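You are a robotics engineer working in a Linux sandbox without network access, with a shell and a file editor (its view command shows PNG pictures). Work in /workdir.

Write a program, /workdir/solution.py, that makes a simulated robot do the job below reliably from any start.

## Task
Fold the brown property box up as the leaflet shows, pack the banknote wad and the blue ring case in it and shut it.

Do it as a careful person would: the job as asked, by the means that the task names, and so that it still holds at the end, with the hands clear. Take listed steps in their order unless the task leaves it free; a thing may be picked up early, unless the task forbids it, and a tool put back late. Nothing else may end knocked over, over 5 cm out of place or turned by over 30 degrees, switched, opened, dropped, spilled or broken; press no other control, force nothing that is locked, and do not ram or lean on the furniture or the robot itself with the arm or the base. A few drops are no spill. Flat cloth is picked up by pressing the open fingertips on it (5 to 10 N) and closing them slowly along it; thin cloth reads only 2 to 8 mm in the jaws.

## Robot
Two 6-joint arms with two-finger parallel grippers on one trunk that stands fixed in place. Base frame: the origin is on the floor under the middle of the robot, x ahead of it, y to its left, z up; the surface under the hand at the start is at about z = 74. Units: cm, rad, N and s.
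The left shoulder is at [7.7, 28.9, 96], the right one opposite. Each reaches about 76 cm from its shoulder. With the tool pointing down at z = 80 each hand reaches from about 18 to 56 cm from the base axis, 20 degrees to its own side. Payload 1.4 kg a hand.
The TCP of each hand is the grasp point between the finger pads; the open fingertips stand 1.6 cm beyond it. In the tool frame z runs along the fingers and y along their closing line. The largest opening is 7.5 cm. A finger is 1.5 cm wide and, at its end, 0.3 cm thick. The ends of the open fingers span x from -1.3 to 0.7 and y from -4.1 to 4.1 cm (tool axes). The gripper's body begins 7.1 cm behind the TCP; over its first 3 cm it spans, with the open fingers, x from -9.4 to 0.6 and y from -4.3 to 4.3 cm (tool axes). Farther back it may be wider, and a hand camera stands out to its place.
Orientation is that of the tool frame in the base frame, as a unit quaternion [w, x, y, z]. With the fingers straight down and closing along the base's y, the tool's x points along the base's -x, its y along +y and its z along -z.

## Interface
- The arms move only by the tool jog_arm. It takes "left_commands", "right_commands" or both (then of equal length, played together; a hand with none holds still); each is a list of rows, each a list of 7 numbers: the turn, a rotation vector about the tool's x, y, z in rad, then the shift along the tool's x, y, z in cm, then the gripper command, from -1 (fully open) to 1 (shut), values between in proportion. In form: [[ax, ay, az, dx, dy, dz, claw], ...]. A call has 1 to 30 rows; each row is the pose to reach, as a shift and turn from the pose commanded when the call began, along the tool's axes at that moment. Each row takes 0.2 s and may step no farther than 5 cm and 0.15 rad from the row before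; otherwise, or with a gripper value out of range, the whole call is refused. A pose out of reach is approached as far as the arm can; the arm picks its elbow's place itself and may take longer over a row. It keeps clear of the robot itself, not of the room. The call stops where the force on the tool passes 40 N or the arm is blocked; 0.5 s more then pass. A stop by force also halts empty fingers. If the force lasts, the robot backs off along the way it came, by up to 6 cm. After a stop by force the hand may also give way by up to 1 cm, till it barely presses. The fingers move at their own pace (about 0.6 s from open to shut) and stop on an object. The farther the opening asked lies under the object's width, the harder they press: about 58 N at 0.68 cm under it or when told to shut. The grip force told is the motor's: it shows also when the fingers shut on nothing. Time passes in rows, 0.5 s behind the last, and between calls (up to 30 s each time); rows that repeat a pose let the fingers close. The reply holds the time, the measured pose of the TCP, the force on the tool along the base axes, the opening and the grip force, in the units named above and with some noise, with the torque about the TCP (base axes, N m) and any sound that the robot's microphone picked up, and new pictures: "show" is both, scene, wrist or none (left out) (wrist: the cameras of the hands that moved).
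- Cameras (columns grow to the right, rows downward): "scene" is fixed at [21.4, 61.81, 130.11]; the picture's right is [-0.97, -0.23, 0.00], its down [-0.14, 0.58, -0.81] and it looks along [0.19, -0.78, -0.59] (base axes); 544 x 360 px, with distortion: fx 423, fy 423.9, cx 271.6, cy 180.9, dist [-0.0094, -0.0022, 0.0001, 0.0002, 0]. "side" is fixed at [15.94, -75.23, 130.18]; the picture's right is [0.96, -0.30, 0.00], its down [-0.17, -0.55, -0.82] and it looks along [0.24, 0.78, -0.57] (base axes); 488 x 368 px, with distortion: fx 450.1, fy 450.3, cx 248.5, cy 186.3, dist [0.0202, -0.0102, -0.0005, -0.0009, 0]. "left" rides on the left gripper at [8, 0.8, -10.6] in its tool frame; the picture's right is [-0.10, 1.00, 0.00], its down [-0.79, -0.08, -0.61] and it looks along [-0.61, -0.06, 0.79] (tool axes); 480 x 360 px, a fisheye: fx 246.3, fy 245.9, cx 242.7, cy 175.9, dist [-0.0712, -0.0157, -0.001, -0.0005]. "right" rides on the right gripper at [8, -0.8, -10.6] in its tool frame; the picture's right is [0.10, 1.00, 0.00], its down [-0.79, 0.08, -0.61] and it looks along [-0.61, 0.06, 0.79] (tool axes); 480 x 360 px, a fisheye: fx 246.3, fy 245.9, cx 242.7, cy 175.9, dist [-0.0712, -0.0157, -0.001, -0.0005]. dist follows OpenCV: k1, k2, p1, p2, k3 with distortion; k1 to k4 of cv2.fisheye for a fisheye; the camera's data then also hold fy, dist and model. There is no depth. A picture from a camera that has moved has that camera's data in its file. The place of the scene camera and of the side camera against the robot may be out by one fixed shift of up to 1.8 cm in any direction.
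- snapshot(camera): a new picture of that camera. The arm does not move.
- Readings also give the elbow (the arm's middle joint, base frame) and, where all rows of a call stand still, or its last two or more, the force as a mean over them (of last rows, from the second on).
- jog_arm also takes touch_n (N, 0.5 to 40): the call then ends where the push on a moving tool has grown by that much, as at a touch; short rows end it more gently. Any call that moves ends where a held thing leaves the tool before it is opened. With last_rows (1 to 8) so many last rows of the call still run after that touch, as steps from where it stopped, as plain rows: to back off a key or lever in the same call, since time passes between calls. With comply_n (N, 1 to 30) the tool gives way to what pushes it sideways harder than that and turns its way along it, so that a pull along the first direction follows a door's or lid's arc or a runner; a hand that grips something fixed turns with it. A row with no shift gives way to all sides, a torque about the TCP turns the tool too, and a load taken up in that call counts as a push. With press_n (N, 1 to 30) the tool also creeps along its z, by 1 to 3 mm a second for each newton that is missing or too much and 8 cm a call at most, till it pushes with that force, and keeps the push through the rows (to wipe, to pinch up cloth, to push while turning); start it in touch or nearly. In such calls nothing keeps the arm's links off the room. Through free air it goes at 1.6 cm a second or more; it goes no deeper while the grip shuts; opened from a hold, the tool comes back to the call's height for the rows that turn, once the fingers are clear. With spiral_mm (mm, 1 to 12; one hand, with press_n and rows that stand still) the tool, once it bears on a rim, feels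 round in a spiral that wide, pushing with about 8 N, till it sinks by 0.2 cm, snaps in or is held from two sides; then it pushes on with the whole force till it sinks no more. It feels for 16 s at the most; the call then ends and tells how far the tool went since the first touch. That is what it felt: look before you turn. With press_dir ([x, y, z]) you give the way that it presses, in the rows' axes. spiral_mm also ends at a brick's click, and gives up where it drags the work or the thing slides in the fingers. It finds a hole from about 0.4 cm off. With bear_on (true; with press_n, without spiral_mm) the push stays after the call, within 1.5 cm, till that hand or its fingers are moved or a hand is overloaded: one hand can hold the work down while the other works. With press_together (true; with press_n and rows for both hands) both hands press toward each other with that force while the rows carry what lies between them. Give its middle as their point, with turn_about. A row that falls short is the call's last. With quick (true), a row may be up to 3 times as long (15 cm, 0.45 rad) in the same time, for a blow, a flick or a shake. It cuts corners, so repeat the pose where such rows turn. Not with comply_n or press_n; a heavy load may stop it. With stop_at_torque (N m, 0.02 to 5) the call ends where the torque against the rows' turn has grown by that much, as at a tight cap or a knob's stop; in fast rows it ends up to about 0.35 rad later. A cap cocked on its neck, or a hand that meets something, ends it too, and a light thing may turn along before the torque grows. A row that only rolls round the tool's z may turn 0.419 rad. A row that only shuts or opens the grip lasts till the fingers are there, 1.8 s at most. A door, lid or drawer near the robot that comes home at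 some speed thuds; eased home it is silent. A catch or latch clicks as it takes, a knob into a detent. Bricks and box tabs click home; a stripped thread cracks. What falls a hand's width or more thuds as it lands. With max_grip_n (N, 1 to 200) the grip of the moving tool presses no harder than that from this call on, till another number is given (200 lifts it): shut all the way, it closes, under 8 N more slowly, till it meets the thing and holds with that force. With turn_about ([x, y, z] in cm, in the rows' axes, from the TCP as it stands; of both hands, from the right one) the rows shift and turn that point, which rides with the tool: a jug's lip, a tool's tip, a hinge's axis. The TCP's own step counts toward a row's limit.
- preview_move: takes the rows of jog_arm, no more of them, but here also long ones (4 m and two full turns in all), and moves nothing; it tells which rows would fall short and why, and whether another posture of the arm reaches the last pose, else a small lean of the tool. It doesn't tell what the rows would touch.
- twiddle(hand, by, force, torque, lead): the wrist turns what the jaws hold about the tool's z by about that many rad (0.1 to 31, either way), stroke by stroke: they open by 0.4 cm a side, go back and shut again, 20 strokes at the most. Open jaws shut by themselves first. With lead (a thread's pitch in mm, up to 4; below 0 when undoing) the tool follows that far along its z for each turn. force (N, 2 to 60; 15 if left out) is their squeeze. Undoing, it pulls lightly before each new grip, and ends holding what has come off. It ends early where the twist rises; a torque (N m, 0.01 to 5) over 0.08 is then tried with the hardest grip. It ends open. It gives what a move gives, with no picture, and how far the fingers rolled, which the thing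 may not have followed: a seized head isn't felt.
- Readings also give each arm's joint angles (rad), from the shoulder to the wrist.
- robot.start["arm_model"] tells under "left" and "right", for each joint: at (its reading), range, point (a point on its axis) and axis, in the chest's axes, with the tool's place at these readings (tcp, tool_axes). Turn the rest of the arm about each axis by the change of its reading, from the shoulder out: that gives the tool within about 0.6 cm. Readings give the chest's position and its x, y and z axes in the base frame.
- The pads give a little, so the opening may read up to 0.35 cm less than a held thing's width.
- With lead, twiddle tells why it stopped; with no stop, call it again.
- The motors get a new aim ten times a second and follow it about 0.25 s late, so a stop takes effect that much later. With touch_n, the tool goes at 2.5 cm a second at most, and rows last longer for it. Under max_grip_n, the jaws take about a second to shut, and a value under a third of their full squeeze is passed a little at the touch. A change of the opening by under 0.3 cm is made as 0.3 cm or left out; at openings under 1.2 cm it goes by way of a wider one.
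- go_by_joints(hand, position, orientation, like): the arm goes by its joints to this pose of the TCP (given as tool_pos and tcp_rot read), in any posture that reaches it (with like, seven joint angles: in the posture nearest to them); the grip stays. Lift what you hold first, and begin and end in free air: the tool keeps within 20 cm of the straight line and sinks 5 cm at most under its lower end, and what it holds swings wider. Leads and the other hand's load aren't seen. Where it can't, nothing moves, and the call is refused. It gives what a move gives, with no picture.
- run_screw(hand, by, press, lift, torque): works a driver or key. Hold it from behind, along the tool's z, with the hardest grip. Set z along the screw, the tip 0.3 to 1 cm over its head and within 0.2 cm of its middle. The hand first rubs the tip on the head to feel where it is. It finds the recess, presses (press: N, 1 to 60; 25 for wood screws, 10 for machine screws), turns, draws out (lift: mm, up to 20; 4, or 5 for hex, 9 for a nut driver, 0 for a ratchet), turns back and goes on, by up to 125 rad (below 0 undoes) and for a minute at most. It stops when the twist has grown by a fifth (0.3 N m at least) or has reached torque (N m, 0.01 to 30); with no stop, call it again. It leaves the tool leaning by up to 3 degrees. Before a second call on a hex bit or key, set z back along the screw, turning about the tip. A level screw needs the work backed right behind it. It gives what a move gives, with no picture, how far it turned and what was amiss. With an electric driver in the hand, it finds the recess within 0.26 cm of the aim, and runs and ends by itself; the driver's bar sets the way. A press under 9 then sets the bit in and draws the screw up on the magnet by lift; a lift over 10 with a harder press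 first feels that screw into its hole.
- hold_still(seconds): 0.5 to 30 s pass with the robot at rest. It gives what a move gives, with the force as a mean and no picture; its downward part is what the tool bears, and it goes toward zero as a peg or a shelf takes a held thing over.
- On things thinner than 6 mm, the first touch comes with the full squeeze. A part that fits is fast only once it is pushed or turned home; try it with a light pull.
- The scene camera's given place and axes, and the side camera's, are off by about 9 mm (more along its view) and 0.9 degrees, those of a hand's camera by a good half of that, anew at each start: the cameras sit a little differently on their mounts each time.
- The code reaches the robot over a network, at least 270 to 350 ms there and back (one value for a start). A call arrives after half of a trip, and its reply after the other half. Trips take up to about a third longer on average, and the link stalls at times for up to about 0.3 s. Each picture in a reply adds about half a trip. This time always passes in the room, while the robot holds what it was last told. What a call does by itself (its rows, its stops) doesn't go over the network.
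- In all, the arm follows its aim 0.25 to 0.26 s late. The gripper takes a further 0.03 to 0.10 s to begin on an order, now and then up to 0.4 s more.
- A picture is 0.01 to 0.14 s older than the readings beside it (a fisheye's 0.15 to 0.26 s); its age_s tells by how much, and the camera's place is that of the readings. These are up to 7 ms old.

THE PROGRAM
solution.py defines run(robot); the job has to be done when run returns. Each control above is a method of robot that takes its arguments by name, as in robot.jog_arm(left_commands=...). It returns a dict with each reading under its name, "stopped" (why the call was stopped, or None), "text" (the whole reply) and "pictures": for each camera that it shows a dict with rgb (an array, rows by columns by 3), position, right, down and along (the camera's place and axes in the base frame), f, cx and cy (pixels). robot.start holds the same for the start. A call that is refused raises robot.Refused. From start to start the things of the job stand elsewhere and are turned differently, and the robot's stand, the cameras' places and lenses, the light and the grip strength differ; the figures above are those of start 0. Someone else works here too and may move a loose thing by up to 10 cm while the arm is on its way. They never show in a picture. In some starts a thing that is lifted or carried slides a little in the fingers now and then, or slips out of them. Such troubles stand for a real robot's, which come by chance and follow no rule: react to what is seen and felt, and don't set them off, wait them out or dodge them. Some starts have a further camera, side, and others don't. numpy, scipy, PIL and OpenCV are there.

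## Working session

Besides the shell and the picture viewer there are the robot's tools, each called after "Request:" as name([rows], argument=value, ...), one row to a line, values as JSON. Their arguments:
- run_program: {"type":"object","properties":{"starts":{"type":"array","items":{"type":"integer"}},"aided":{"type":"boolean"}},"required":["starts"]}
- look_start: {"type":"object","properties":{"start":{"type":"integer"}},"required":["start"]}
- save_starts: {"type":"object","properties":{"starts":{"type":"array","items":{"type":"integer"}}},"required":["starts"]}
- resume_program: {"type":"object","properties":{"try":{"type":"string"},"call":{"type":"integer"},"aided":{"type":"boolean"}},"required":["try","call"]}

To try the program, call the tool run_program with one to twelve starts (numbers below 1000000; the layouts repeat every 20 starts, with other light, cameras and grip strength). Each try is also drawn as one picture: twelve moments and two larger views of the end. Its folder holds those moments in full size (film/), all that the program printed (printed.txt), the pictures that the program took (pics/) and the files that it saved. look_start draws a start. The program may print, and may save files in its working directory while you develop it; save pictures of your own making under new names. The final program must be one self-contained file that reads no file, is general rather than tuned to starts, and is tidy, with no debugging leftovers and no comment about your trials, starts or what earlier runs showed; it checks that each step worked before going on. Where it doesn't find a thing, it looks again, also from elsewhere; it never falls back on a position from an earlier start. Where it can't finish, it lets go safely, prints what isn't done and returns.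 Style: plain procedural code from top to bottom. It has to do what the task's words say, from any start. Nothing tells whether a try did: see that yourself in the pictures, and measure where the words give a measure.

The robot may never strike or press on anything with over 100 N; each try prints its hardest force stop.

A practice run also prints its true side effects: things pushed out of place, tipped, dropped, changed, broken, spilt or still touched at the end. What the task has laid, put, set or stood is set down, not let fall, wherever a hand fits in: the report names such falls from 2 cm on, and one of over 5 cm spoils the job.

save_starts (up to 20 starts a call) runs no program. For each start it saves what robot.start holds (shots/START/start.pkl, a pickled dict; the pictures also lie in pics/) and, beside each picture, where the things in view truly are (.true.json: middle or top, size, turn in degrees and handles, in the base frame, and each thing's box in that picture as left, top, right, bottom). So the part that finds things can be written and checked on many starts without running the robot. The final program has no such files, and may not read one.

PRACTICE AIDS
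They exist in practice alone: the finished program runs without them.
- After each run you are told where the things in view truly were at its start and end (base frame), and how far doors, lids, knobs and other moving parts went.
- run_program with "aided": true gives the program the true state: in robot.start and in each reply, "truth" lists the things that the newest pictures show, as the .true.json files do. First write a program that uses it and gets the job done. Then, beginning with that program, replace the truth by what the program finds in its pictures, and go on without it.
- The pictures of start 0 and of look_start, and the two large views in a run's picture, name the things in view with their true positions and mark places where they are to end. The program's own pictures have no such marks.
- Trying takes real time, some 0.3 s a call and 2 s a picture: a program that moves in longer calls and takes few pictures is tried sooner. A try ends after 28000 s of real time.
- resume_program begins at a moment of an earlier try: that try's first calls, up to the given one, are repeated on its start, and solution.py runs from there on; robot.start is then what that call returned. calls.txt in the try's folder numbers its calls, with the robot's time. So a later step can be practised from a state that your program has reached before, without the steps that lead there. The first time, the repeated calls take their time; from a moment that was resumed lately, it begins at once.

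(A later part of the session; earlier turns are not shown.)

```bash
cd /workdir && cat src/c_see.py
```

```text
# ---------------------------------------------------------------- the box

CARD = 0.15
DEEP, WIDE, HIGH = 4.86, 8.58, 5.0  # half depth, half width and height of the box
EAR, WING = 8.35, 7.8  # v of the creases of the ears and the lid's wings
LID = 9.47


def both_halves(half):
    return half + [(u, -v) for u, v in half[::-1] if v]


def list_panels():
    """name: (parent, point on the crease, its axis, outline), all on the flat blank."""
    panels = {
        'floor': (None, (0, 0), EX, both_halves([(-DEEP, WIDE), (DEEP, WIDE)])),
        'front': ('floor', (-DEEP, 0), EY, both_halves([(-8.8, 0), (-9.1, 0.7), (-9.86, 1), (-9.86, EAR), (-DEEP, EAR)])),
        'back': ('floor', (DEEP, 0), -EY, both_halves([(DEEP, EAR), (9.86, EAR)])),
        'lid': ('back', (9.86, 0), -EY, both_halves([(9.86, WING), (19.33, WING)])),
        'tuck': ('lid', (19.33, 0), -EY, both_halves([(19.33, 7.35), (22.2, 7.35), (22.9, 7.15), (23.6, 6.5), (23.85, 5.7)]))}
    ear = [(5.1, EAR), (5.1, 12.4), (5.5, 12.8), (8.1, 12.8), (9.65, 10.2), (9.65, EAR)]
    wing = [(10.1, WING), (10.2, 8.5), (10.9, 9.75), (12.4, 11.05), (14.1, 12.0), (17.38, 12.0), (18.93, WING)]
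    for h in HANDS:
        s = SIDE[h]
        for name, parent, v, outline in [
                ('outer', 'floor', WIDE, [(-4.9, WIDE), (-4.9, 13.58), (4.9, 13.58), (4.9, WIDE)]),
                ('top', h + ' outer', 13.58, [(-4.62, 13.58), (-4.62, 14.05), (4.62, 14.05), (4.62, 13.58)]),
                ('inner', h + ' top', 14.05, [(-4.62, 14.05), (-4.33, 18.85), (4.33, 18.85), (4.62, 14.05)]),
                ('front ear', 'front', EAR, [(-u, v) for u, v in ear[::-1]]),
                ('back ear', 'back', EAR, ear),
                ('wing', 'lid', WING, wing)]:
            panels[f'{h} {name}'] = (parent, (0, s * v), s * EX, [(a, s * b) for a, b in outline[::int(s)]])
    return {name: (parent, np.r_[point, CARD / 2], axis, np.c_[outline, np.full(len(outline), CARD / 2)])
            for name, (parent, point, axis, outline) in panels.items()}


PANELS = list_panels()


def panel_poses(fold):
    poses = {None: np.eye(4)}
    for name, (parent, point, axis, _) in PANELS.items():
        poses[name] = poses[parent] @ hinge(point, axis, np.radians(fold[name]))
    return poses


def rim(outline, spacing=0.4):
    """Points along a closed outline that runs clockwise, and the way it runs there."""
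    points, ways = [], []
    for a, b in zip(outline, np.roll(outline, -1, 0)):
        length = np.linalg.norm(b - a)
        if length > 1:
            for s in np.linspace(0.3, length - 0.3, int(length / spacing)):
                points.append(a + s * (b - a) / length)
                ways.append((b - a) / length)
    return np.array(points).reshape(-1, 3), np.array(ways).reshape(-1, 3)


def blank_rim():
    """The rim of the flat blank, where bare table lies beside it."""
    outlines = [panel[3] for panel in PANELS.values()]
    points, ways = (np.vstack(part) for part in zip(*map(rim, outlines)))
    free = [all(cv2.pointPolygonTest(o[:, :2].astype(np.float32), (u, v), False) < 0 for o in outlines)
            for u, v, _ in points + 0.5 * np.cross(EZ, ways)]
    return points[free] + CARD / 2 * EZ, ways[free]


BLANK_RIM = blank_rim()


# ---------------------------------------------------------------- pictures

def given_pose(picture):
    axes = np.array([picture['right'], picture['down'], picture['along']]).T
    return frame(Rotation.from_matrix(axes).as_matrix(), picture['position'])


def camera_pose(view, error=None, slip=None):
    name = view['name']
    slip = nudge((slip or S['slip'])[name])
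    if name not in HANDS:
        return view['given'] @ slip
    return true_pose(name, view['joints'][name], error) @ S['mount'][name] @ slip


def project(view, T, P):
    """Pixels of the points P in a camera at T; far off the picture for points it cannot see."""
    x, y, z = np.moveaxis((np.asarray(P, float) - T[:3, 3]) @ T[:3, :3], -1, 0)
    k = view['dist']
    r = np.hypot(x, y) + 1e-12
    angle = np.arctan2(r, z)
    if view['fisheye']:
        t2 = np.minimum(angle, 1.25) ** 2
        d = angle * (1 + t2 * (k[0] + t2 * (k[1] + t2 * (k[2] + t2 * k[3]))))
    else:
        d = np.tan(np.minimum(angle, 1.4))
        r2 = np.minimum(d * d, 1.0)
        d = d * (1 + r2 * (k[0] + r2 * (k[1] + r2 * k[4])))
    return np.stack([d * x / r, d * y / r], -1) * view['focal'] + view['centre']


def sample(image, pixels, order=1):
    return map_coordinates(image, [pixels[..., 1], pixels[..., 0]], order=order)


def make_view(name, picture):
    """A picture with its lens, the robot's posture, and its hue where it shows card or wood."""
    rgb = cv2.GaussianBlur(np.asarray(picture['rgb'], np.float32), (0, 0), 0.7)
    red, green, blue = np.moveaxis(rgb, -1, 0)
    warm = (red - blue > 25) & (red - blue > 0.2 * red)
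    return dict(name=name, given=given_pose(picture), fisheye=picture.get('model') == 'fisheye',
                dist=np.r_[picture.get('dist', []), np.zeros(5)], centre=np.array([picture['cx'], picture['cy']]),
                focal=np.array([picture['f'], picture.get('fy', picture['f'])]),
                joints={h: joints(h) for h in HANDS}, gaps={h: gap_of(h) for h in HANDS}, rgb=rgb,
                hue=(green - blue) / (np.abs(red - blue) + 3), warm=cv2.erode(warm.astype(np.uint8), np.ones((3, 3))))


def look(*names):
    return [make_view(name, S['robot'].snapshot(camera=name)['pictures'][name]) for name in names]


def fixed_cameras():
    return [name for name in S['slip'] if name not in HANDS]


def unhidden(view):
    """1 where neither hand nor arm can be in the picture."""
    T = camera_pose(view)
    mask = np.ones(view['hue'].shape, np.uint8)
    for h in HANDS:
        pose, points = true_pose(h, view['joints'][h]), apply(stand(h, S['error'][h]), chain(h, view['joints'][h])[2])
        pieces = [apply(pose, piece) for piece in hand_pieces(h, view['gaps'][h])]
        if h == view['name']:
            pieces = pieces[:-2]
        else:
            ball = corners(*[(-3.2, 3.2)] * 3)
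            pieces += [np.vstack([a + ball, b + ball]) for a, b in zip(points[1:4], points[2:5])]
            pieces.append(apply(pose, corners((-1, 8), (-1, 1), (-15, -12))))
        for piece in pieces:
            pixels = project(view, T, piece)
            if ((piece - T[:3, 3]) @ T[:3, 2]).min() > 0.5:
                cv2.fillConvexPoly(mask, cv2.convexHull(pixels.round().astype(np.int32)), 0)
    return cv2.erode(mask, np.ones((7, 7)))


def plan_view(view, image, origin, size, pitch, z=TABLE):
    """The image laid on a level plane; rows run along y, columns along x."""
    x, y = np.meshgrid(origin[0] + pitch * np.arange(size[0]), origin[1] + pitch * np.arange(size[1]))
    pixels = project(view, camera_pose(view), np.stack([x, y, np.full(x.shape, z)], -1))
    return cv2.remap(image.astype(np.float32), pixels.astype(np.float32), None, cv2.INTER_LINEAR)


# ---------------------------------------------------------------- the flat blank, which also calibrates the arms

AREA = ((0.0, -70.0), (200, 280), 0.5)  # origin, size and pitch of the map on which things are sought


def card_map(view):
    """On the table's plane: up to 1 where the picture shows card, down to -1 where it shows wood."""
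    valid = plan_view(view, view['warm'] * unhidden(view), *AREA) > 0.99
    hue = plan_view(view, view['hue'], *AREA)
    valid &= hue > 0.25
    if valid.sum() < 500:
        return np.zeros_like(hue)
    return (np.clip((hue - np.percentile(hue[valid], 45) - 0.07) / 0.05, -1, 1) * valid).astype(np.float32)


def match_blank(card, angles, near=None):
    """The place (x, y, degrees) at which the blank's shape fits the map best, and how well (up to 1)."""
    (x0, y0), _, pitch = AREA
    best = (-np.inf, None)
    for angle in angles:
        shape = np.zeros((121, 121), np.uint8)
        for panel in PANELS.values():
            cv2.fillPoly(shape, [((panel[3] @ turn(EZ, angle).T)[:, :2] / pitch + 60).round().astype(np.int32)], 1)
        ring = cv2.dilate(shape, cv2.getStructuringElement(cv2.MORPH_ELLIPSE, (15, 15))) - shape
        score = cv2.filter2D(card, -1, (shape / shape.sum() - ring / ring.sum()) / 2, borderType=cv2.BORDER_CONSTANT)
        y, x = np.indices(score.shape) * pitch + np.array([y0, x0])[:, None, None]
        if near is not None:
            score[np.hypot(x - near[0], y - near[1]) > 7] = -np.inf
        k = np.unravel_index(score.argmax(), score.shape)
        if score[k] > best[0]:
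            best = (score[k], np.array([x[k], y[k], angle]))
    return best


def rim_edges(view, T, usable, span):
    """For the rim's points: the nearby step from card to wood, the normal in the picture, whether one is found."""
    points, ways = BLANK_RIM
    pixels = project(view, T, points)
    along = unit(project(view, T, points + 0.01 * ways) - pixels)
    normals = np.c_[along[:, 1], -along[:, 0]]
    steps = np.arange(-span - 2, span + 2.1, 0.5)
    lines = pixels[:, None] + steps[None, :, None] * normals[:, None]
    hue = sample(view['hue'], lines)
    drop = (hue[:, :-4] - hue[:, 4:]) * sample(usable, lines, 0)[:, 2:-2]
    i, k = np.arange(len(points)), drop[:, 1:-1].argmax(1) + 1
    before, peak, after = drop[i, k - 1], drop[i, k], drop[i, k + 1]
    found = (peak > 0.03) & (before > 0) & (after > 0) & (hue[i, k + 4] > 0.25)
    shift = steps[k + 2] + 0.25 * np.clip((after - before) / (2 * peak - before - after + 1e-9), -1, 1)
    return pixels + shift[:, None] * normals, normals, found


def fit_blank(view, T, spans):
    """The camera's pose in the blank's frame, with its weights, or None where the rim is not seen well."""
    usable = cv2.erode(view['warm'], np.ones((3, 3))) * unhidden(view)
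    for span in spans:
        edges, normals, found = rim_edges(view, T, usable, span)
        if found.sum() < 60:
            return None

        def misfit(x):
            off = ((project(view, T @ nudge(x), BLANK_RIM[0][found]) - edges[found]) * normals[found]).sum(1)
            return np.r_[off, 0.1 * x]
        fit = least_squares(misfit, np.zeros(6), loss='cauchy', f_scale=span / 5, max_nfev=20)
        T = T @ nudge(fit.x)
    close = np.abs(fit.fun[:-6]) < 1.0
    if close.sum() < 60 or close.mean() < 0.7:
        return None
    spread = 1.5 * np.linalg.inv(fit.jac.T @ fit.jac) + np.diag([0.1] * 3 + [0.05] * 3) ** 2
    return T, np.linalg.cholesky(np.linalg.inv(spread)).T


def note_fingertips(view):
    """Finds the open fingertips, dark against the brightest background that the hand's camera has had."""
    h = view['name']
    bright = S['bright'][h] = np.maximum(S['bright'].get(h, 0), view['rgb'][..., 0])
    S['tips'][h] = []
    for s in (1, -1):
        point = np.array([0.6, s * 3.9, 1.52])
        x, y = project(view, S['mount'][h], point).round().astype(int)
        patch = cv2.resize(bright[y - 28:y + 28, x - 28:x + 28], None, fx=4, fy=4, interpolation=cv2.INTER_LINEAR)
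        dark, light = np.percentile(patch, [2, 70])
        count, labels = cv2.connectedComponents((patch < (dark + light) / 2).astype(np.uint8))
        rows, columns = np.nonzero(labels == np.bincount(labels[-1], minlength=2)[1:].argmax() + 1)
        if count > 1 and dark < 0.65 * light and rows.min() > 8 and np.ptp(columns[rows < rows.min() + 20]) < 48:
            apex = np.array([columns[rows < rows.min() + 6].mean(), rows.min()])
            S['tips'][h].append((point, (apex + 0.5) / 4 - 0.5 + [x - 28, y - 28]))


def calibrate():
    """Fits the arms' errors, the cameras' mounts and the blank's places to all the views of the flat blank."""
    names = list(S['slip'])
    lens = {view['name']: view for view in S['views']}
    spread = np.concatenate([[0.5, 0.6, 0.7, 2.5, 2.5, 2.5, 0.5, 0.5, 0.3, 1, 1, 0.5]] * 2
                            + [[0.35] * 6 if name in HANDS else [0.7] * 3 + [1.2] * 3 for name in names])

    def unpack(x):
        errors, slips, places = np.split(x, [24, len(spread)])
        return dict(zip(HANDS, errors.reshape(2, 12))), dict(zip(names, slips.reshape(-1, 6))), list(places.reshape(-1, 3))

    def misfit(x):
        error, slip, places = unpack(x)
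        parts = [0.7 * x[:len(spread)] / spread]
        for view in S['views']:
            D = inv(on_table(*places[view['place']]) @ view['fit']) @ camera_pose(view, error, slip)
            parts.append(view['weights'] @ np.r_[np.degrees(cv2.Rodrigues(D[:3, :3])[0][:, 0]), D[:3, 3]])
        for h in sorted(set(S['tips']) & set(lens)):
            parts += [(project(lens[h], S['mount'][h] @ nudge(slip[h]), point) - pixel) / 0.7 for point, pixel in S['tips'][h]]
        return np.concatenate(parts)
    x = np.concatenate([S['error'][h] for h in HANDS] + [S['slip'][name] for name in names] + S['places'])
    fit = least_squares(misfit, x, loss='soft_l1', f_scale=2, max_nfev=20, ftol=1e-3)
    postures = {h: posture(h, S['want'][h], joints(h))[0] for h in HANDS}
    S['error'], S['slip'], S['places'] = unpack(fit.x)
    S['box'] = on_table(*S['places'][-1])
    for h in HANDS:
        S['want'][h] = waypoint(true_pose(h, postures[h]), S['want'][h][2])
    note('calibrate', len(S['views']), np.sqrt(np.mean(fit.fun ** 2)), S['places'][-1], 'tips', fit.fun[-8:] * .7, '\n', S['error']['left'], S['slip']['left'], '\n', S['error']['right'], S['slip']['right'])


def add_view(view, rough=False):
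    """Fits the flat blank in a view and keeps the result for calibrate()."""
    place = S['places'][-1]
    scale = 1.0 if view['name'] in HANDS else 0.5
    if view['name'] in HANDS and view['gaps'][view['name']] > OPEN - 0.1:
        note_fingertips(view)
    if rough:
        place = match_blank(card_map(view), place[2] + np.arange(-9, 10, 3), place)[1]
    fit = fit_blank(view, inv(on_table(*place)) @ camera_pose(view), np.maximum(3, scale * np.array([24, 16, 10, 6, 4, 3])))
    if fit:
        kept = {key: value for key, value in view.items() if key not in ('rgb', 'hue', 'warm')}
        S['views'].append(dict(kept, fit=fit[0], weights=fit[1], place=len(S['places']) - 1))
    return bool(fit)


def find_blank():
    """Looks over the table from several places until the blank is found. Gives the views."""
    views = [make_view(name, picture) for name, picture in S['now']['pictures'].items()]
    for x, y, lean in [(30, 20, 0.1), (36, 26, 0.3), (26, 14, 0.0)]:
        swing({h: [at([x, SIDE[h] * y, TABLE + 21], aim([lean, -0.1 * SIDE[h], -1], [-0.7, SIDE[h], 0]), OPEN, base=np.eye(4))]
               for h in HANDS}, rest=2)
        views += look(*S['slip'])
        cards = np.array([card_map(view) for view in views])
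        score, place = match_blank(cards.sum(0) / np.maximum((cards != 0).sum(0), 1).astype(np.float32), range(-180, 180, 5))
        note('blank', score, place)
        S['places'], S['views'] = [place], []
        if score > 0.3 and sum([add_view(view, rough=True) for view in views]) >= 2:
            calibrate()
            return views
    raise Failed('the flat box was not found')


def study_blank(poses):
    """Views the flat blank from several poses of each hand and calibrates on them."""
    for h in HANDS:
        mirror = np.array([1, SIDE[h], 1])
        base = frame(p=S['box'][:3, 3])
        swing({OTHER[h]: [home(OTHER[h])]})
        for p, z, x in poses:
            point = at(p * mirror, aim(z * mirror, x * mirror), OPEN, base=base)
            if reaches(h, point):
                swing({h: [point]}, rest=2)
                seen = add_view(look(h)[0])
                note('study', h, p, seen)
    calibrate()
```

```bash
cd /workdir && cat src/d_steps.py src/y_exp.py src/z_dbg.py build.py dev.py ed.py last.sh brief.sh mont.py
```

```text
# ---------------------------------------------------------------- hand poses

def grip(h, camera, lean, pitch=0.0, yaw=0.0):
    """Fingers down with the camera 'in' (over the box), 'out' or 'near' (toward the robot); then the hand
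    leans out to its own side, is pitched toward the robot and yawed toward it, all in degrees."""
    s = SIDE[h]
    R = aim(-EZ, {'in': -s * EY, 'out': s * EY, 'near': -EX}[camera])
    leaning, pitching = turn(EX, -s * lean), turn(EY, -pitch)
    return turn(EZ, s * yaw) @ (leaning @ pitching if camera == 'near' else pitching @ leaning) @ R


def spot(h, u, v, z):
    """A point of the box frame, with v counted toward the hand's own side."""
    return np.array([u, SIDE[h] * v, z], float)


def wanted(h):
    """The hand's last waypoint in the box frame: point, orientation, opening."""
    p, R, gap, _ = S['want'][h]
    return apply(inv(S['box']), p), S['box'][:3, :3].T @ R, gap


def anchor(h):
    """Goes on from where the fingertips have really got to."""
    S['want'][h] = (apply(S['box'], tip(h)),) + S['want'][h][1:]
    return tip(h)


def pin(h, u, v, gap, force=20, lean=35, pitch=0, above=7):
    """Holds the card down on the table with both fingertips."""
    R, p = grip(h, 'out', lean, pitch), spot(h, u, v, CARD)
    swing({h: [at(p + above * EZ, R, gap)]}, rest=0)
    go({h: landing(p, R, gap, force)}, step=2)


def rise(*hands, height=7):
    ways = {}
    for h in hands:
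        p, R, gap = wanted(h)
        ways[h] = [at(p, R, gap), at(p + 0.5 * EZ, R, gap), at(p + height * EZ, R, gap)]
    go(ways, step=2, rest=0)


# ---------------------------------------------------------------- laying the blank out

# Fingertip point, way of the fingers and side of the camera, for the left hand.
STUDY = np.array([[(2, 8, 15), (0.1, -0.1, -1), (-0.3, 1, 0)],
                  [(6, 0, 11), (0.45, -0.1, -1), (-1, 0, 0)],
                  [(3, 2, 7), (0.1, -0.8, -1), (-1, 0, 0)],
                  [(6, 10, 7), (0.3, -1, -0.9), (-0.3, -1, 0)],
                  [(-6, 3, 7), (-0.25, -0.3, -1), (0, 1, 0)],
                  [(8, 4, 7), (0.5, -0.4, -1), (0.3, 1, 0)],
                  [(0, 15, 7), (0.0, 0.2, -1), (-1, 0, 0)]])


def drag_blank(goal):
    """Brings the blank to where both hands can work on it."""
    for _ in range(3):
        off = place_of(inv(goal) @ S['box'])
        if np.hypot(*off[:2]) < 1.2 and abs(off[2]) < 3:
            return
        points = {h: spot(h, 1, 11, CARD) for h in HANDS}
        turns = {h: S['box'][:3, :3].T @ grip(h, 'out', 25, yaw=40) for h in HANDS}
        swing({h: [at(points[h] + 7 * EZ, turns[h])] for h in HANDS}, rest=0)
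        go({h: landing(points[h], turns[h], 0, 5) for h in HANDS}, step=2)
        slide(goal, 5)
        S['places'].append(place_of(goal))
        rise(*HANDS)
        swing({h: [at(spot(h, 2, 12, 14), grip(h, 'out', 10, yaw=20), OPEN)] for h in HANDS}, rest=2)
        if not any([add_view(view, rough=True) for view in look(*HANDS)]):
            raise Failed('the flat box was lost from view')
        calibrate()
    raise Failed('the flat box could not be slid into reach')


# ---------------------------------------------------------------- folding

def catch_edge(h, R, outside, inward, travel, force=5.0):
    """Sets the shut fingertips on the table beside an edge of the card and pushes against that edge."""
    swing({h: [at(outside + 4 * EZ, R)]}, rest=0)
    go({h: landing(outside, R, 0, 3)})
    rep('table', h)
    p = anchor(h)
    go({h: [at(p, R, 0, -0.5 * EZ), at(p + travel * inward, R, 0, inward - 0.5 * EZ)]}, step=0.3)
    for push in (3, force, force):
        rep('slid', h)
        go({h: [at(anchor(h), R, 0, push * inward - EZ)]})
    rep('caught', h)
    return anchor(h)


def raise_back(h):
    s, o = SIDE[h], OTHER[h]
    swing({h: [home(h)]})
    pin(o, -3.75, 3, OPEN)
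    rep('pinned', o)
    R = grip(h, 'in', 28, 10)
    p = catch_edge(h, R, spot(h, 10.5, 9.7, 0), -EX, 0.4)
    crease = np.array([DEEP, p[1], p[2]])
    for a in (10, 20, 30, 45, 60, 75, 88):
        Q = turn(-EY, a)
        go({h: [at(crease + Q @ (p - crease), turn(-EY, min(a, 40)) @ R, 0, -5 * Q[:, 0])]}, step=0.4)
        rep(f'a {a}', h)
    look('scene', 'side', h, o)
    p, R, _ = wanted(h)
    go({h: [at(p, R), at(p + spot(h, -2, 3, 2), R)]})
    rep('free')
    rise(o, 4)
    pin(o, 0, 16.5, 7, lean=45, above=4)
    R = grip(h, 'near', 65)
    swing({h: [at(spot(h, 6, 17, 6), R)]})
    go({h: [at(spot(h, 12, 15, 2), R), at(spot(h, 12, 6.5, 2), R)]}, step=2)
    for a, r in ((40, 8), (65, 8), (90, 7), (120, 5.5), (145, 4.5), (160, 4.2), (170, 4.2)):
        go({h: [at(spot(h, DEEP + r * np.cos(np.radians(a)), 6.5, r * np.sin(np.radians(a))), R)]}); rep(f'p {a}', h)
    p = spot(h, 0.8, 6.5, 0.55)
    go({h: [at(p, R, 0, -5 * EZ)]}); rep('press', h)
    look('scene', 'side')
    for a, r in ((160, 4.2), (120, 4.2), (90, 4.2), (50, 4.2)):
        go({h: [at(spot(h, DEEP + r * np.cos(np.radians(a)), 6.5, r * np.sin(np.radians(a))), R)]}); rep(f'p {a}', h)
    go({h: [at(spot(h, 8, 16, 4), R)]}, step=2)
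    look('scene', 'side', h, o)
    rise(o)


def lowest(R):
    """How far the shut fingertips reach under the point between them."""
    return max(-0.6 * R[2, 0], 0.5 * R[2, 0]) + 0.27 * abs(R[2, 1])


def landing(p, R, gap, force):
    """Waypoints that set the fingertips down on the point p, and only then press."""
    p = p + (lowest(R) - 0.2) * EZ
    return [at(p + EZ, R, gap), at(p + 0.4 * EZ, R, gap), at(p, R, gap), at(p, R, gap), at(p, R, gap, -force * EZ)]


def slide(goal, force):
    """Slides the box to its goal under the fingertips of both hands, which press on it."""
    start, end = place_of(S['box']), place_of(goal)
    held = {h: anchor(h) for h in HANDS}
    pulls = {h: force * (0.5 * unit(apply(goal, p) - apply(S['box'], p)) - EZ) for h, p in held.items()}
    places = [on_table(*(start + s * (end - start))) for s in (0, 0.25, 0.5, 0.75, 1)]
    go({h: [(apply(B, held[h]), S['want'][h][1], 0.0, pulls[h]) for B in places] for h in HANDS})
    S['box'] = goal
    for _ in range(4):
        lags = {h: goal[:3, :3] @ (held[h] - tip(h)) * [1, 1, 0] for h in HANDS}
        rep(f'lags {lags}')
        if max(np.linalg.norm(lag) for lag in lags.values()) < 0.25:
            break
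        go({h: [(S['want'][h][0] + lags[h],) + S['want'][h][1:]] for h in HANDS})
    go({h: [at(tip(h), wanted(h)[1], 0, -force * EZ)] for h in HANDS}, rest=0)


def load_test():
    for h in HANDS:
        swing({OTHER[h]: [home(OTHER[h])]})
        for p, R, gap in [(spot(h, 6, 3, 0.15), grip(h, 'near', 0), 0), (spot(h, 4, 1, 0.5), grip(h, 'out', 35), 5), (spot(h, 8, 9, 0.4), grip(h, 'in', 28, 10), 0)]:
            swing({h: [at(p + 4 * EZ, R, gap)]})
            go({h: [at(p + 0.7 * EZ, R, gap)]})
            for f in [None, (0, 0, -2), (0, 0, -5), (0, 0, -10), (0, 0, -20), (5, 0, -20), (-5, 0, -20)]:
                if f: go({h: [at(p, R, gap, f)]})
                v = look(h)[0]
                fit = fit_blank(v, inv(S['box']) @ camera_pose(v), [16, 10, 6, 4, 3])
                if fit:
                    T = fit[0] @ inv(S['mount'][h] @ nudge(S['slip'][h])); E = inv(S['box']) @ tool(h)
                    note(h[0], f, 'enc', tip(h) - p, 'cam', apply(T, [0, 0, TIP]) - p, 'rot enc', np.degrees(rotvec(E[:3, :3] @ R.T)), 'cam', np.degrees(rotvec(T[:3, :3] @ R.T)), S['now'][h + '_force'], TRUTH['brown property box']['centre'][:2])
            go({h: [at(p + 4 * EZ, R, gap)]})


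STAGES = [('find', find_blank), ('study0', lambda: study_blank(STUDY[:3])), ('drag', lambda: drag_blank(on_table(33, 0, 0))), ('study', lambda: study_blank(STUDY)), ('back', lambda: raise_back('left')), ('front', None)]
import pickle, io, builtins, base64, zlib, traceback, time
np.set_printoptions(precision=2, suppress=True, linewidth=220)
OUT = io.StringIO()
LOG = []
SHORT = {'front wall': 'front', 'back wall': 'back', 'lid': 'lid', 'tuck flap': 'tuck'}
for _s in HANDS:
    for _n, _k in (('outer wall', 'outer'), ('wall top', 'top'), ('inner wall', 'inner'), ('front ear', 'front ear'), ('back ear', 'back ear'), ('lid wing', 'wing')):
        SHORT[_s + ' ' + _n] = _s + ' ' + _k
TRUTH = {}
CALL0 = [0]


def print(*a, **k):
    builtins.print(*a, **k, file=OUT)


def note(*a):
    print(f'[{CALL0[0] + len(LOG)}]', *[round(float(x), 2) if isinstance(x, (float, np.floating)) else x for x in a])


def true_fold():
    return {SHORT[n[19:]]: t['now'] for n, t in TRUTH.items() if 'moves' in t}


def abbr(k):
    return ''.join(w[0] for w in k.split()).upper() if ' ' in k else k


def rep(tag='', *hands):
    b = TRUTH.get('brown property box')
    s = f"{tag} t={S['now']['t']:.0f}"
    if b:
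        s += f" box {b['centre']} y{b['yaw'] + 90:.0f} t{b['tilt']} " + ' '.join(f'{abbr(k)}={v:.0f}' for k, v in sorted(true_fold().items()) if abs(v) > 0.5)
    for h in hands:
        s += f" | {h[0]} tip {tip(h)} err {tip(h) - apply(inv(S['box']), S['want'][h][0])} gap {gap_of(h)}"
    note(s)


class Spy:
    def __init__(self, robot):
        self.robot, self.start, self.Refused = robot, robot.start, robot.Refused

    def __getattr__(self, name):
        def call(**k):
            r = getattr(self.robot, name)(**k)
            if r.get('truth'):
                TRUTH.clear()
                TRUTH.update({t['name']: t for t in r['truth']})
            e = dict({a: b for a, b in r.items() if a != 'pictures'}, call=name, pics=list(r.get('pictures') or {}))
            if e['pics']:
                e['S'] = pickle.dumps({a: ({x: y for x, y in b.items() if x not in ('pictures', 'truth')} if a == 'now' else b) for a, b in S.items() if a not in ('robot', 'bright', 'views', 'heard')})
            LOG.append(e)
            if name != 'snapshot':
                extra = [l for l in r['text'].split('\n') if not l.startswith(('t:', 'left_', 'right_', 'chest', 'stops so far', 'left joints', 'right joints'))]
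                if extra: note('>>', extra)
            return r
        return call


def checkpoint(name):
    st = {a: b for a, b in S.items() if a not in ('robot', 'heard')}
    st['now'] = {a: b for a, b in S['now'].items() if a != 'pictures'}
    if name not in ('find', 'park', 'drag'): st['bright'] = {}
    st['heard'] = ''
    pickle.dump((CALL0[0] + len(LOG), st), open(f'ck_{name}.pkl', 'wb'))
    note('== before', name)


def run(robot):
    spy = Spy(robot)
    TRUTH.update({t['name']: t for t in robot.start.get('truth') or []})
    t0 = time.process_time()
    try:
        if RESUME:
            CALL0[0], st = pickle.loads(zlib.decompress(base64.b64decode(RESUME)))
            S.update(st, robot=spy)
        else:
            begin(spy)
        names = [n for n, _ in STAGES]
        for name, stage in STAGES[names.index(FIRST) if FIRST else 0:]:
            checkpoint(name)
            if name == LAST: break
            stage()
            rep('after ' + name)
    except Exception:
        print(traceback.format_exc()[-900:])
    finally:
        note('cpu', time.process_time() - t0)
        pickle.dump(LOG, open('log.pkl', 'wb'))
        open('out.txt', 'w').write(OUT.getvalue())
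#!/usr/bin/env python3
# build.py [first] [last] [rundir]  : dev build; resumes from checkpoint 'first' of rundir, stops before 'last'
import sys,glob,base64,zlib,pickle
a=sys.argv[1:]+['-']*3;first,last,run=[None if x=='-' else x for x in a[:3]]
src=''.join(open(f).read() for f in sorted(glob.glob('/workdir/src/*.py')))
res=None
if first:
    f=sorted(glob.glob(f'/workdir/runs/{run or ""}*/ck_{first}.pkl'))[-1];b=open(f,'rb').read();res=base64.b64encode(zlib.compress(b)).decode()
    print('resume',f.split('/')[-2],'call',pickle.loads(b)[0])
open('/workdir/solution.py','w').write(src+f'\nFIRST, LAST, RESUME = {first!r}, {last!r}, {res!r}\n')
compile(src,'s','exec')
# offline helpers: from dev import *
import glob as _g, pickle, json, sys
exec(''.join(open(f).read() for f in sorted(_g.glob('/workdir/src/[a-y]*.py'))))
np.set_printoptions(precision=2, suppress=True, linewidth=220)
def note(*a): print(*a)
def rep(*a): pass
class _R: pass
def boot(s=0):
    r=_R(); r.start=pickle.load(open(f'/workdir/shots/{s}/start.pkl','rb')); begin(r); return r
_X=np.array([[8.76,.86,-11.8,1.33],[4.51,.3,-13.75,.79],[-.81,3.01,-7.59,1.12],[-8.69,3.27,-7.76,.79],[-4.06,0,-13.11,2.54],[-4.46,0,-17.31,3.51],[-1.8,0,-4.42,1.9],[-.2,0,-.88,.9]])
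def balls(h,c):
    T,J,P=c;ax=J[3:,4]*np.sign(J[3:,4]@(P[4]-P[3]));X=_X.copy();X[:2,1]*=SIDE[h];X=np.vstack([X,X[2:4]*[1,-1,1,1]])
    return np.vstack([np.c_[apply(T,X[:,:3]),X[:,3]],[*(P[4]+3.02*ax),3.7],[*(P[4]-ax),3.6],[*P[3],5.0],[*(P[3]*.75+P[2]*.25),3.5],[*(P[3]*.5+P[2]*.5),3.5]])
def margins(h,pt,q=None):
    """joint room, slab clearance, table clearance of all but the finger ends, balls"""
    q,room=posture(h,pt,q);c=chain(h,q);B=balls(h,c)
    d=np.c_[B[:,0]-16.7,np.maximum(79.8-B[:,2],B[:,2]-86.1)]
    slab=(np.linalg.norm(np.maximum(d,0),axis=1)+np.minimum(d.max(1),0)-B[:,3]).min()
    P=np.vstack(hand_pieces(h,pt[2]));P=apply(c[0],P[P[:,2]<-2])
    return q,room,slab,min(P[:,2].min(),(B[10:,2]-B[10:,3]).min())-TABLE,B
def apart(A,B): return (np.linalg.norm(A[:,None,:3]-B[None,:,:3],axis=2)-A[:,None,3]-B[None,:,3]).min()+.24
def draw(pts,fold,name=None,sc=9):
    """three orthographic views in the box frame"""
    Bi=inv(S['box']);po=panel_poses({**{k:0 for k in PANELS},**fold});ims=[]
    for a,b in ((-EY,EZ),(EX,EZ),(-EY,EX)):
        im=np.full((36*sc,52*sc,3),255,np.uint8);oy=32*sc if b is EZ else 19*sc
        px=lambda P:np.c_[26*sc+sc*P@a,oy-sc*P@b].round().astype(np.int32)
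        for k,p in PANELS.items(): cv2.polylines(im,[px(apply(po[k],p[3]))],True,(0,110,170),1,cv2.LINE_AA)
        for h,pt in pts.items():
            col=(200,0,0) if h=='left' else (0,130,0)
            for pc in hand_pieces(h,pt[2]): cv2.polylines(im,[cv2.convexHull(px(apply(Bi@tcp(pt),pc)))],True,col,1,cv2.LINE_AA)
            for x in margins(h,pt)[4][10:13]: cv2.circle(im,tuple(map(int,px(apply(Bi,x[None,:3]))[0])),int(x[3]*sc),col,1,cv2.LINE_AA)
        if a is EX: cv2.polylines(im,[cv2.convexHull(px(apply(Bi,corners((0,16.7),(0,),(79.8,86.1)))))],True,(0,0,0),1)
        ims.append(im)
    o=np.hstack(ims)
    if name: cv2.imwrite(name,o)
    return o
def load_run(run):
    """the pictures of a dev run as (view, state, truth, file)"""
    L=pickle.load(open(run+'/log.pkl','rb'));fs=sorted(f for f in _g.glob(run+'/pics/*.png') if '/000_' not in f);out=[]
    es=[(e,n) for e in L for n in sorted(e['pics'])]
    for (e,n),f in zip(es,fs[len(fs)-len(es):]):
        assert f.endswith(n+'.png'),(f,n)
        st=pickle.loads(e['S']);S.update(st);c=json.load(open(f[:-3]+'json'));c['rgb']=cv2.imread(f)[...,::-1]
        out.append((make_view(n,c),st,{t['name']:t for t in e.get('truth') or []},f))
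    return out
def true_place(T):
    b=T['brown property box'];c=np.array(b['centre'][:2]);a=b['yaw']+90
    l,r=T.get('brown property box left outer wall'),T.get('brown property box right outer wall')
    if l and r: d=np.array(l['pivot'])-r['pivot'];a=np.clip(np.degrees(np.arctan2(-d[0],d[1])),a-.5,a+.5)
    return np.r_[c,a]
def sub(f,*pairs):
    f='/workdir/src/'+f if '/' not in f else f
    s=open(f).read()
    for a,b in zip(pairs[::2],pairs[1::2]):
        assert a in s,(f,a)
        s=s.replace(a,b)
    open(f,'w').write(s)
def func(f,text):
    """replace (or append) top-level functions"""
    import re
    f='/workdir/src/'+f if '/' not in f else f
    s=open(f).read()
    for blk in re.split(r'\n(?=def )','\n'+text.strip())[1:]:
        name=re.match(r'def (\w+)',blk)[1]
        m=re.search(r'^def '+name+r'\(.*?(?=^[^\s)]|\Z)',s,re.S|re.M)
        s=s[:m.start()]+blk.rstrip()+'\n\n\n'+s[m.end():] if m else s.rstrip()+'\n\n\n'+blk.rstrip()+'\n\n\n'
    open(f,'w').write(s)
#!/bin/bash
D=$(ls -d /workdir/runs/* | tail -1); ln -sfn $D /workdir/L; echo $D; grep -v '^$' $D/out.txt | cut -c1-${1:-220}
#!/bin/bash
P=$(ls -d /workdir/runs/* | tail -1 | sed 's/_start.*//')
for d in ${P}_*; do echo $d; grep -v ' tip ' $d/out.txt | sed 's/t=.* t[0-9]* //; s/^\[[0-9]*\]//' | cut -c1-200| tr '\n' ';'; echo; done
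import sys,cv2,numpy as np
# usage: mont.py out cols scale files...
out,cols,sc=sys.argv[1],int(sys.argv[2]),float(sys.argv[3])
ims=[]
for f in sys.argv[4:]:
    crop=None
    if ':' in f:
        f,c=f.split(':');crop=list(map(int,c.split(',')))
    im=cv2.imread(f)
    if crop: im=im[crop[1]:crop[3],crop[0]:crop[2]]
    im=cv2.resize(im,None,fx=sc,fy=sc,interpolation=cv2.INTER_CUBIC if sc>1 else cv2.INTER_AREA)
    cv2.putText(im,f.split('/')[-1][:-4],(3,14),0,0.5,(0,255,255),1)
    ims.append(im)
H=max(i.shape[0] for i in ims);W=max(i.shape[1] for i in ims)
rows=(len(ims)+cols-1)//cols
M=np.zeros((rows*H,cols*W,3),np.uint8)
for k,i in enumerate(ims): M[k//cols*H:k//cols*H+i.shape[0],k%cols*W:k%cols*W+i.shape[1]]=i
cv2.imwrite(out,M)
```

```bash
cd /workdir && ls start0 start0/pics shots/0 shots/0/pics runs v old; cat shots/0/pics/*scene*.true.json | head -c 5000
```

```text
old:
dbg.py
e1.py
e2.py
e3.py
e4.py
e5.py
e6.py
geo.py
kin.py
lay.py
mot.py
t1.py
t2.py
t3.py
t4.py
t5.py

runs:
002_start0
003_start0
004_start1
004_start13
004_start6
005_start0
006_start1
007_start1
008_start1
009_start10
009_start11
009_start21
010_start10
010_start11
010_start21
011_start11
012_start13
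013_start13
014_start13
015_start13
016_start13
017_start13

shots/0:
pics
start.pkl

shots/0/pics:
000_left.json
000_left.png
000_left.true.json
000_right.json
000_right.png
000_right.true.json
000_scene.json
000_scene.png
000_scene.true.json
000_side.json
000_side.png
000_side.true.json

start0:
pics

start0/pics:
000_left.json
000_left.png
000_right.json
000_right.png
000_scene.json
000_scene.png
000_side.json
000_side.png

v:
a.png
all_scene.png
all_side.png
fit.pkl
fit2.pkl
leaf.png
ortho.png
s0_left.png
s0_right.png
s0_scene.png
s0_side.png
{"time_s": 0.0, "things": [{"name": "brown property box", "centre": [30.4, -4.3, 74.1], "size": [17.1, 9.7, 0.2], "yaw": -96.0, "tilt": 0, "foot_top_z": [74.0, 74.2], "box": [268, 187, 335, 249]}, {"name": "banknote wad", "centre": [39.2, 22.2, 74.9], "size": [5.2, 6.6, 1.8], "yaw": 134.0, "tilt": 0, "foot_top_z": [74.0, 75.8], "box": [197, 288, 248, 332]}, {"name": "brown property box inside", "top": [30.8, -4.4, 74.2], "size": [13.2, 7.1], "yaw": -96.0}, {"name": "blue ring case", "centre": [37.3, -38.3, 75.2], "size": [4.6, 4.6, 2.4], "yaw": 83.0, "tilt": 0, "foot_top_z": [74.0, 76.4], "box": [296, 122, 309, 137]}, {"name": "brown property box left wall top", "centre": [31.9, 9.4, 74.1], "moves": "turns", "axis": [0.99, -0.11, 0.0], "pivot": [31.9, 9.2, 74.1], "now": -0.0, "shut_open": [90.0, 0.0], "box": [259, 255, 308, 269]}, {"name": "brown property box left inner wall", "centre": [32.2, 12.0, 74.1], "handles": [[32.4, 13.7, 74.1]], "moves": "turns", "axis": [0.99, -0.11, 0.0], "pivot": [31.9, 9.6, 74.1], "now": -0.0, "shut_open": [90.0, 0.0], "box": [250, 257, 308, 290]}, {"name": "brown property box left outer wall", "centre": [31.6, 6.7, 74.1], "moves": "turns", "axis": [0.99, -0.11, 0.0], "pivot": [31.3, 4.2, 74.1], "now":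 -0.0, "shut_open": [90.0, 0.0], "box": [258, 237, 317, 269]}, {"name": "brown property box left front ear", "centre": [24.4, 6.8, 74.1], "handles": [[24.9, 8.3, 74.1]], "moves": "turns", "axis": [0.99, -0.11, 0.0], "pivot": [23.9, 4.8, 74.1], "now": -0.0, "shut_open": [90.0, 0.0], "box": [312, 248, 342, 269]}, {"name": "brown property box left back ear", "centre": [38.7, 5.2, 74.1], "handles": [[38.5, 6.8, 74.1]], "moves": "turns", "axis": [0.99, -0.11, 0.0], "pivot": [38.6, 3.1, 74.1], "now": 0.0, "shut_open": [90.0, 0.0], "box": [241, 231, 267, 252]}, {"name": "brown property box right inner wall", "centre": [28.5, -20.7, 74.1], "handles": [[28.4, -22.4, 74.1]], "moves": "turns", "axis": [-0.99, 0.11, 0.0], "pivot": [28.8, -18.3, 74.1], "now": -0.0, "shut_open": [90.0, 0.0], "box": [301, 164, 342, 182]}, {"name": "brown property box right wall top", "centre": [28.8, -18.1, 74.1], "moves": "turns", "axis": [-0.99, 0.11, 0.0], "pivot": [28.9, -17.8, 74.1], "now": -0.0, "shut_open": [90.0, 0.0], "box": [300, 174, 339, 183]}, {"name": "brown property box left lid wing", "centre": [46.1, 3.5, 74.1], "handles": [[47.2, 5.0, 74.1]], "moves": "turns", "axis": [0.99, -0.11, 0.0], "pivot": [45.6, 1.8, 74.1], "now": 0.0, "shut_open": [90.0, 0.0], "box": [201, 219, 244, 238]}, {"name": "brown property box front wall", "centre": [23.1, -3.5, 74.1], "moves": "turns", "axis": [0.11, 0.99, 0.0], "pivot": [25.5, -3.8, 74.1], "now": 0.0, "shut_open": [90.0, 0.0], "box": [317, 196, 357, 255]}, {"name": "brown property box right back ear", "centre": [36.3, -15.5, 74.1], "handles": [[35.8, -17.0, 74.1]], "moves": "turns", "axis": [-0.99, 0.11, 0.0], "pivot": [36.8, -13.5, 74.1], "now": 0.0, "shut_open": [90.0, 0.0], "box": [286, 175, 297, 188]}, {"name": "brown property box right outer wall",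 "centre": [29.1, -15.4, 74.1], "moves": "turns", "axis": [-0.99, 0.11, 0.0], "pivot": [29.4, -12.9, 74.1], "now": -0.0, "shut_open": [90.0, 0.0], "box": [293, 175, 340, 196]}, {"name": "brown property box back wall", "centre": [37.7, -5.2, 74.1], "moves": "turns", "axis": [-0.11, -0.99, 0.0], "pivot": [35.2, -4.9, 74.1], "now": -0.0, "shut_open": [90.0, 0.0], "box": [244, 186, 292, 237]}]}
```

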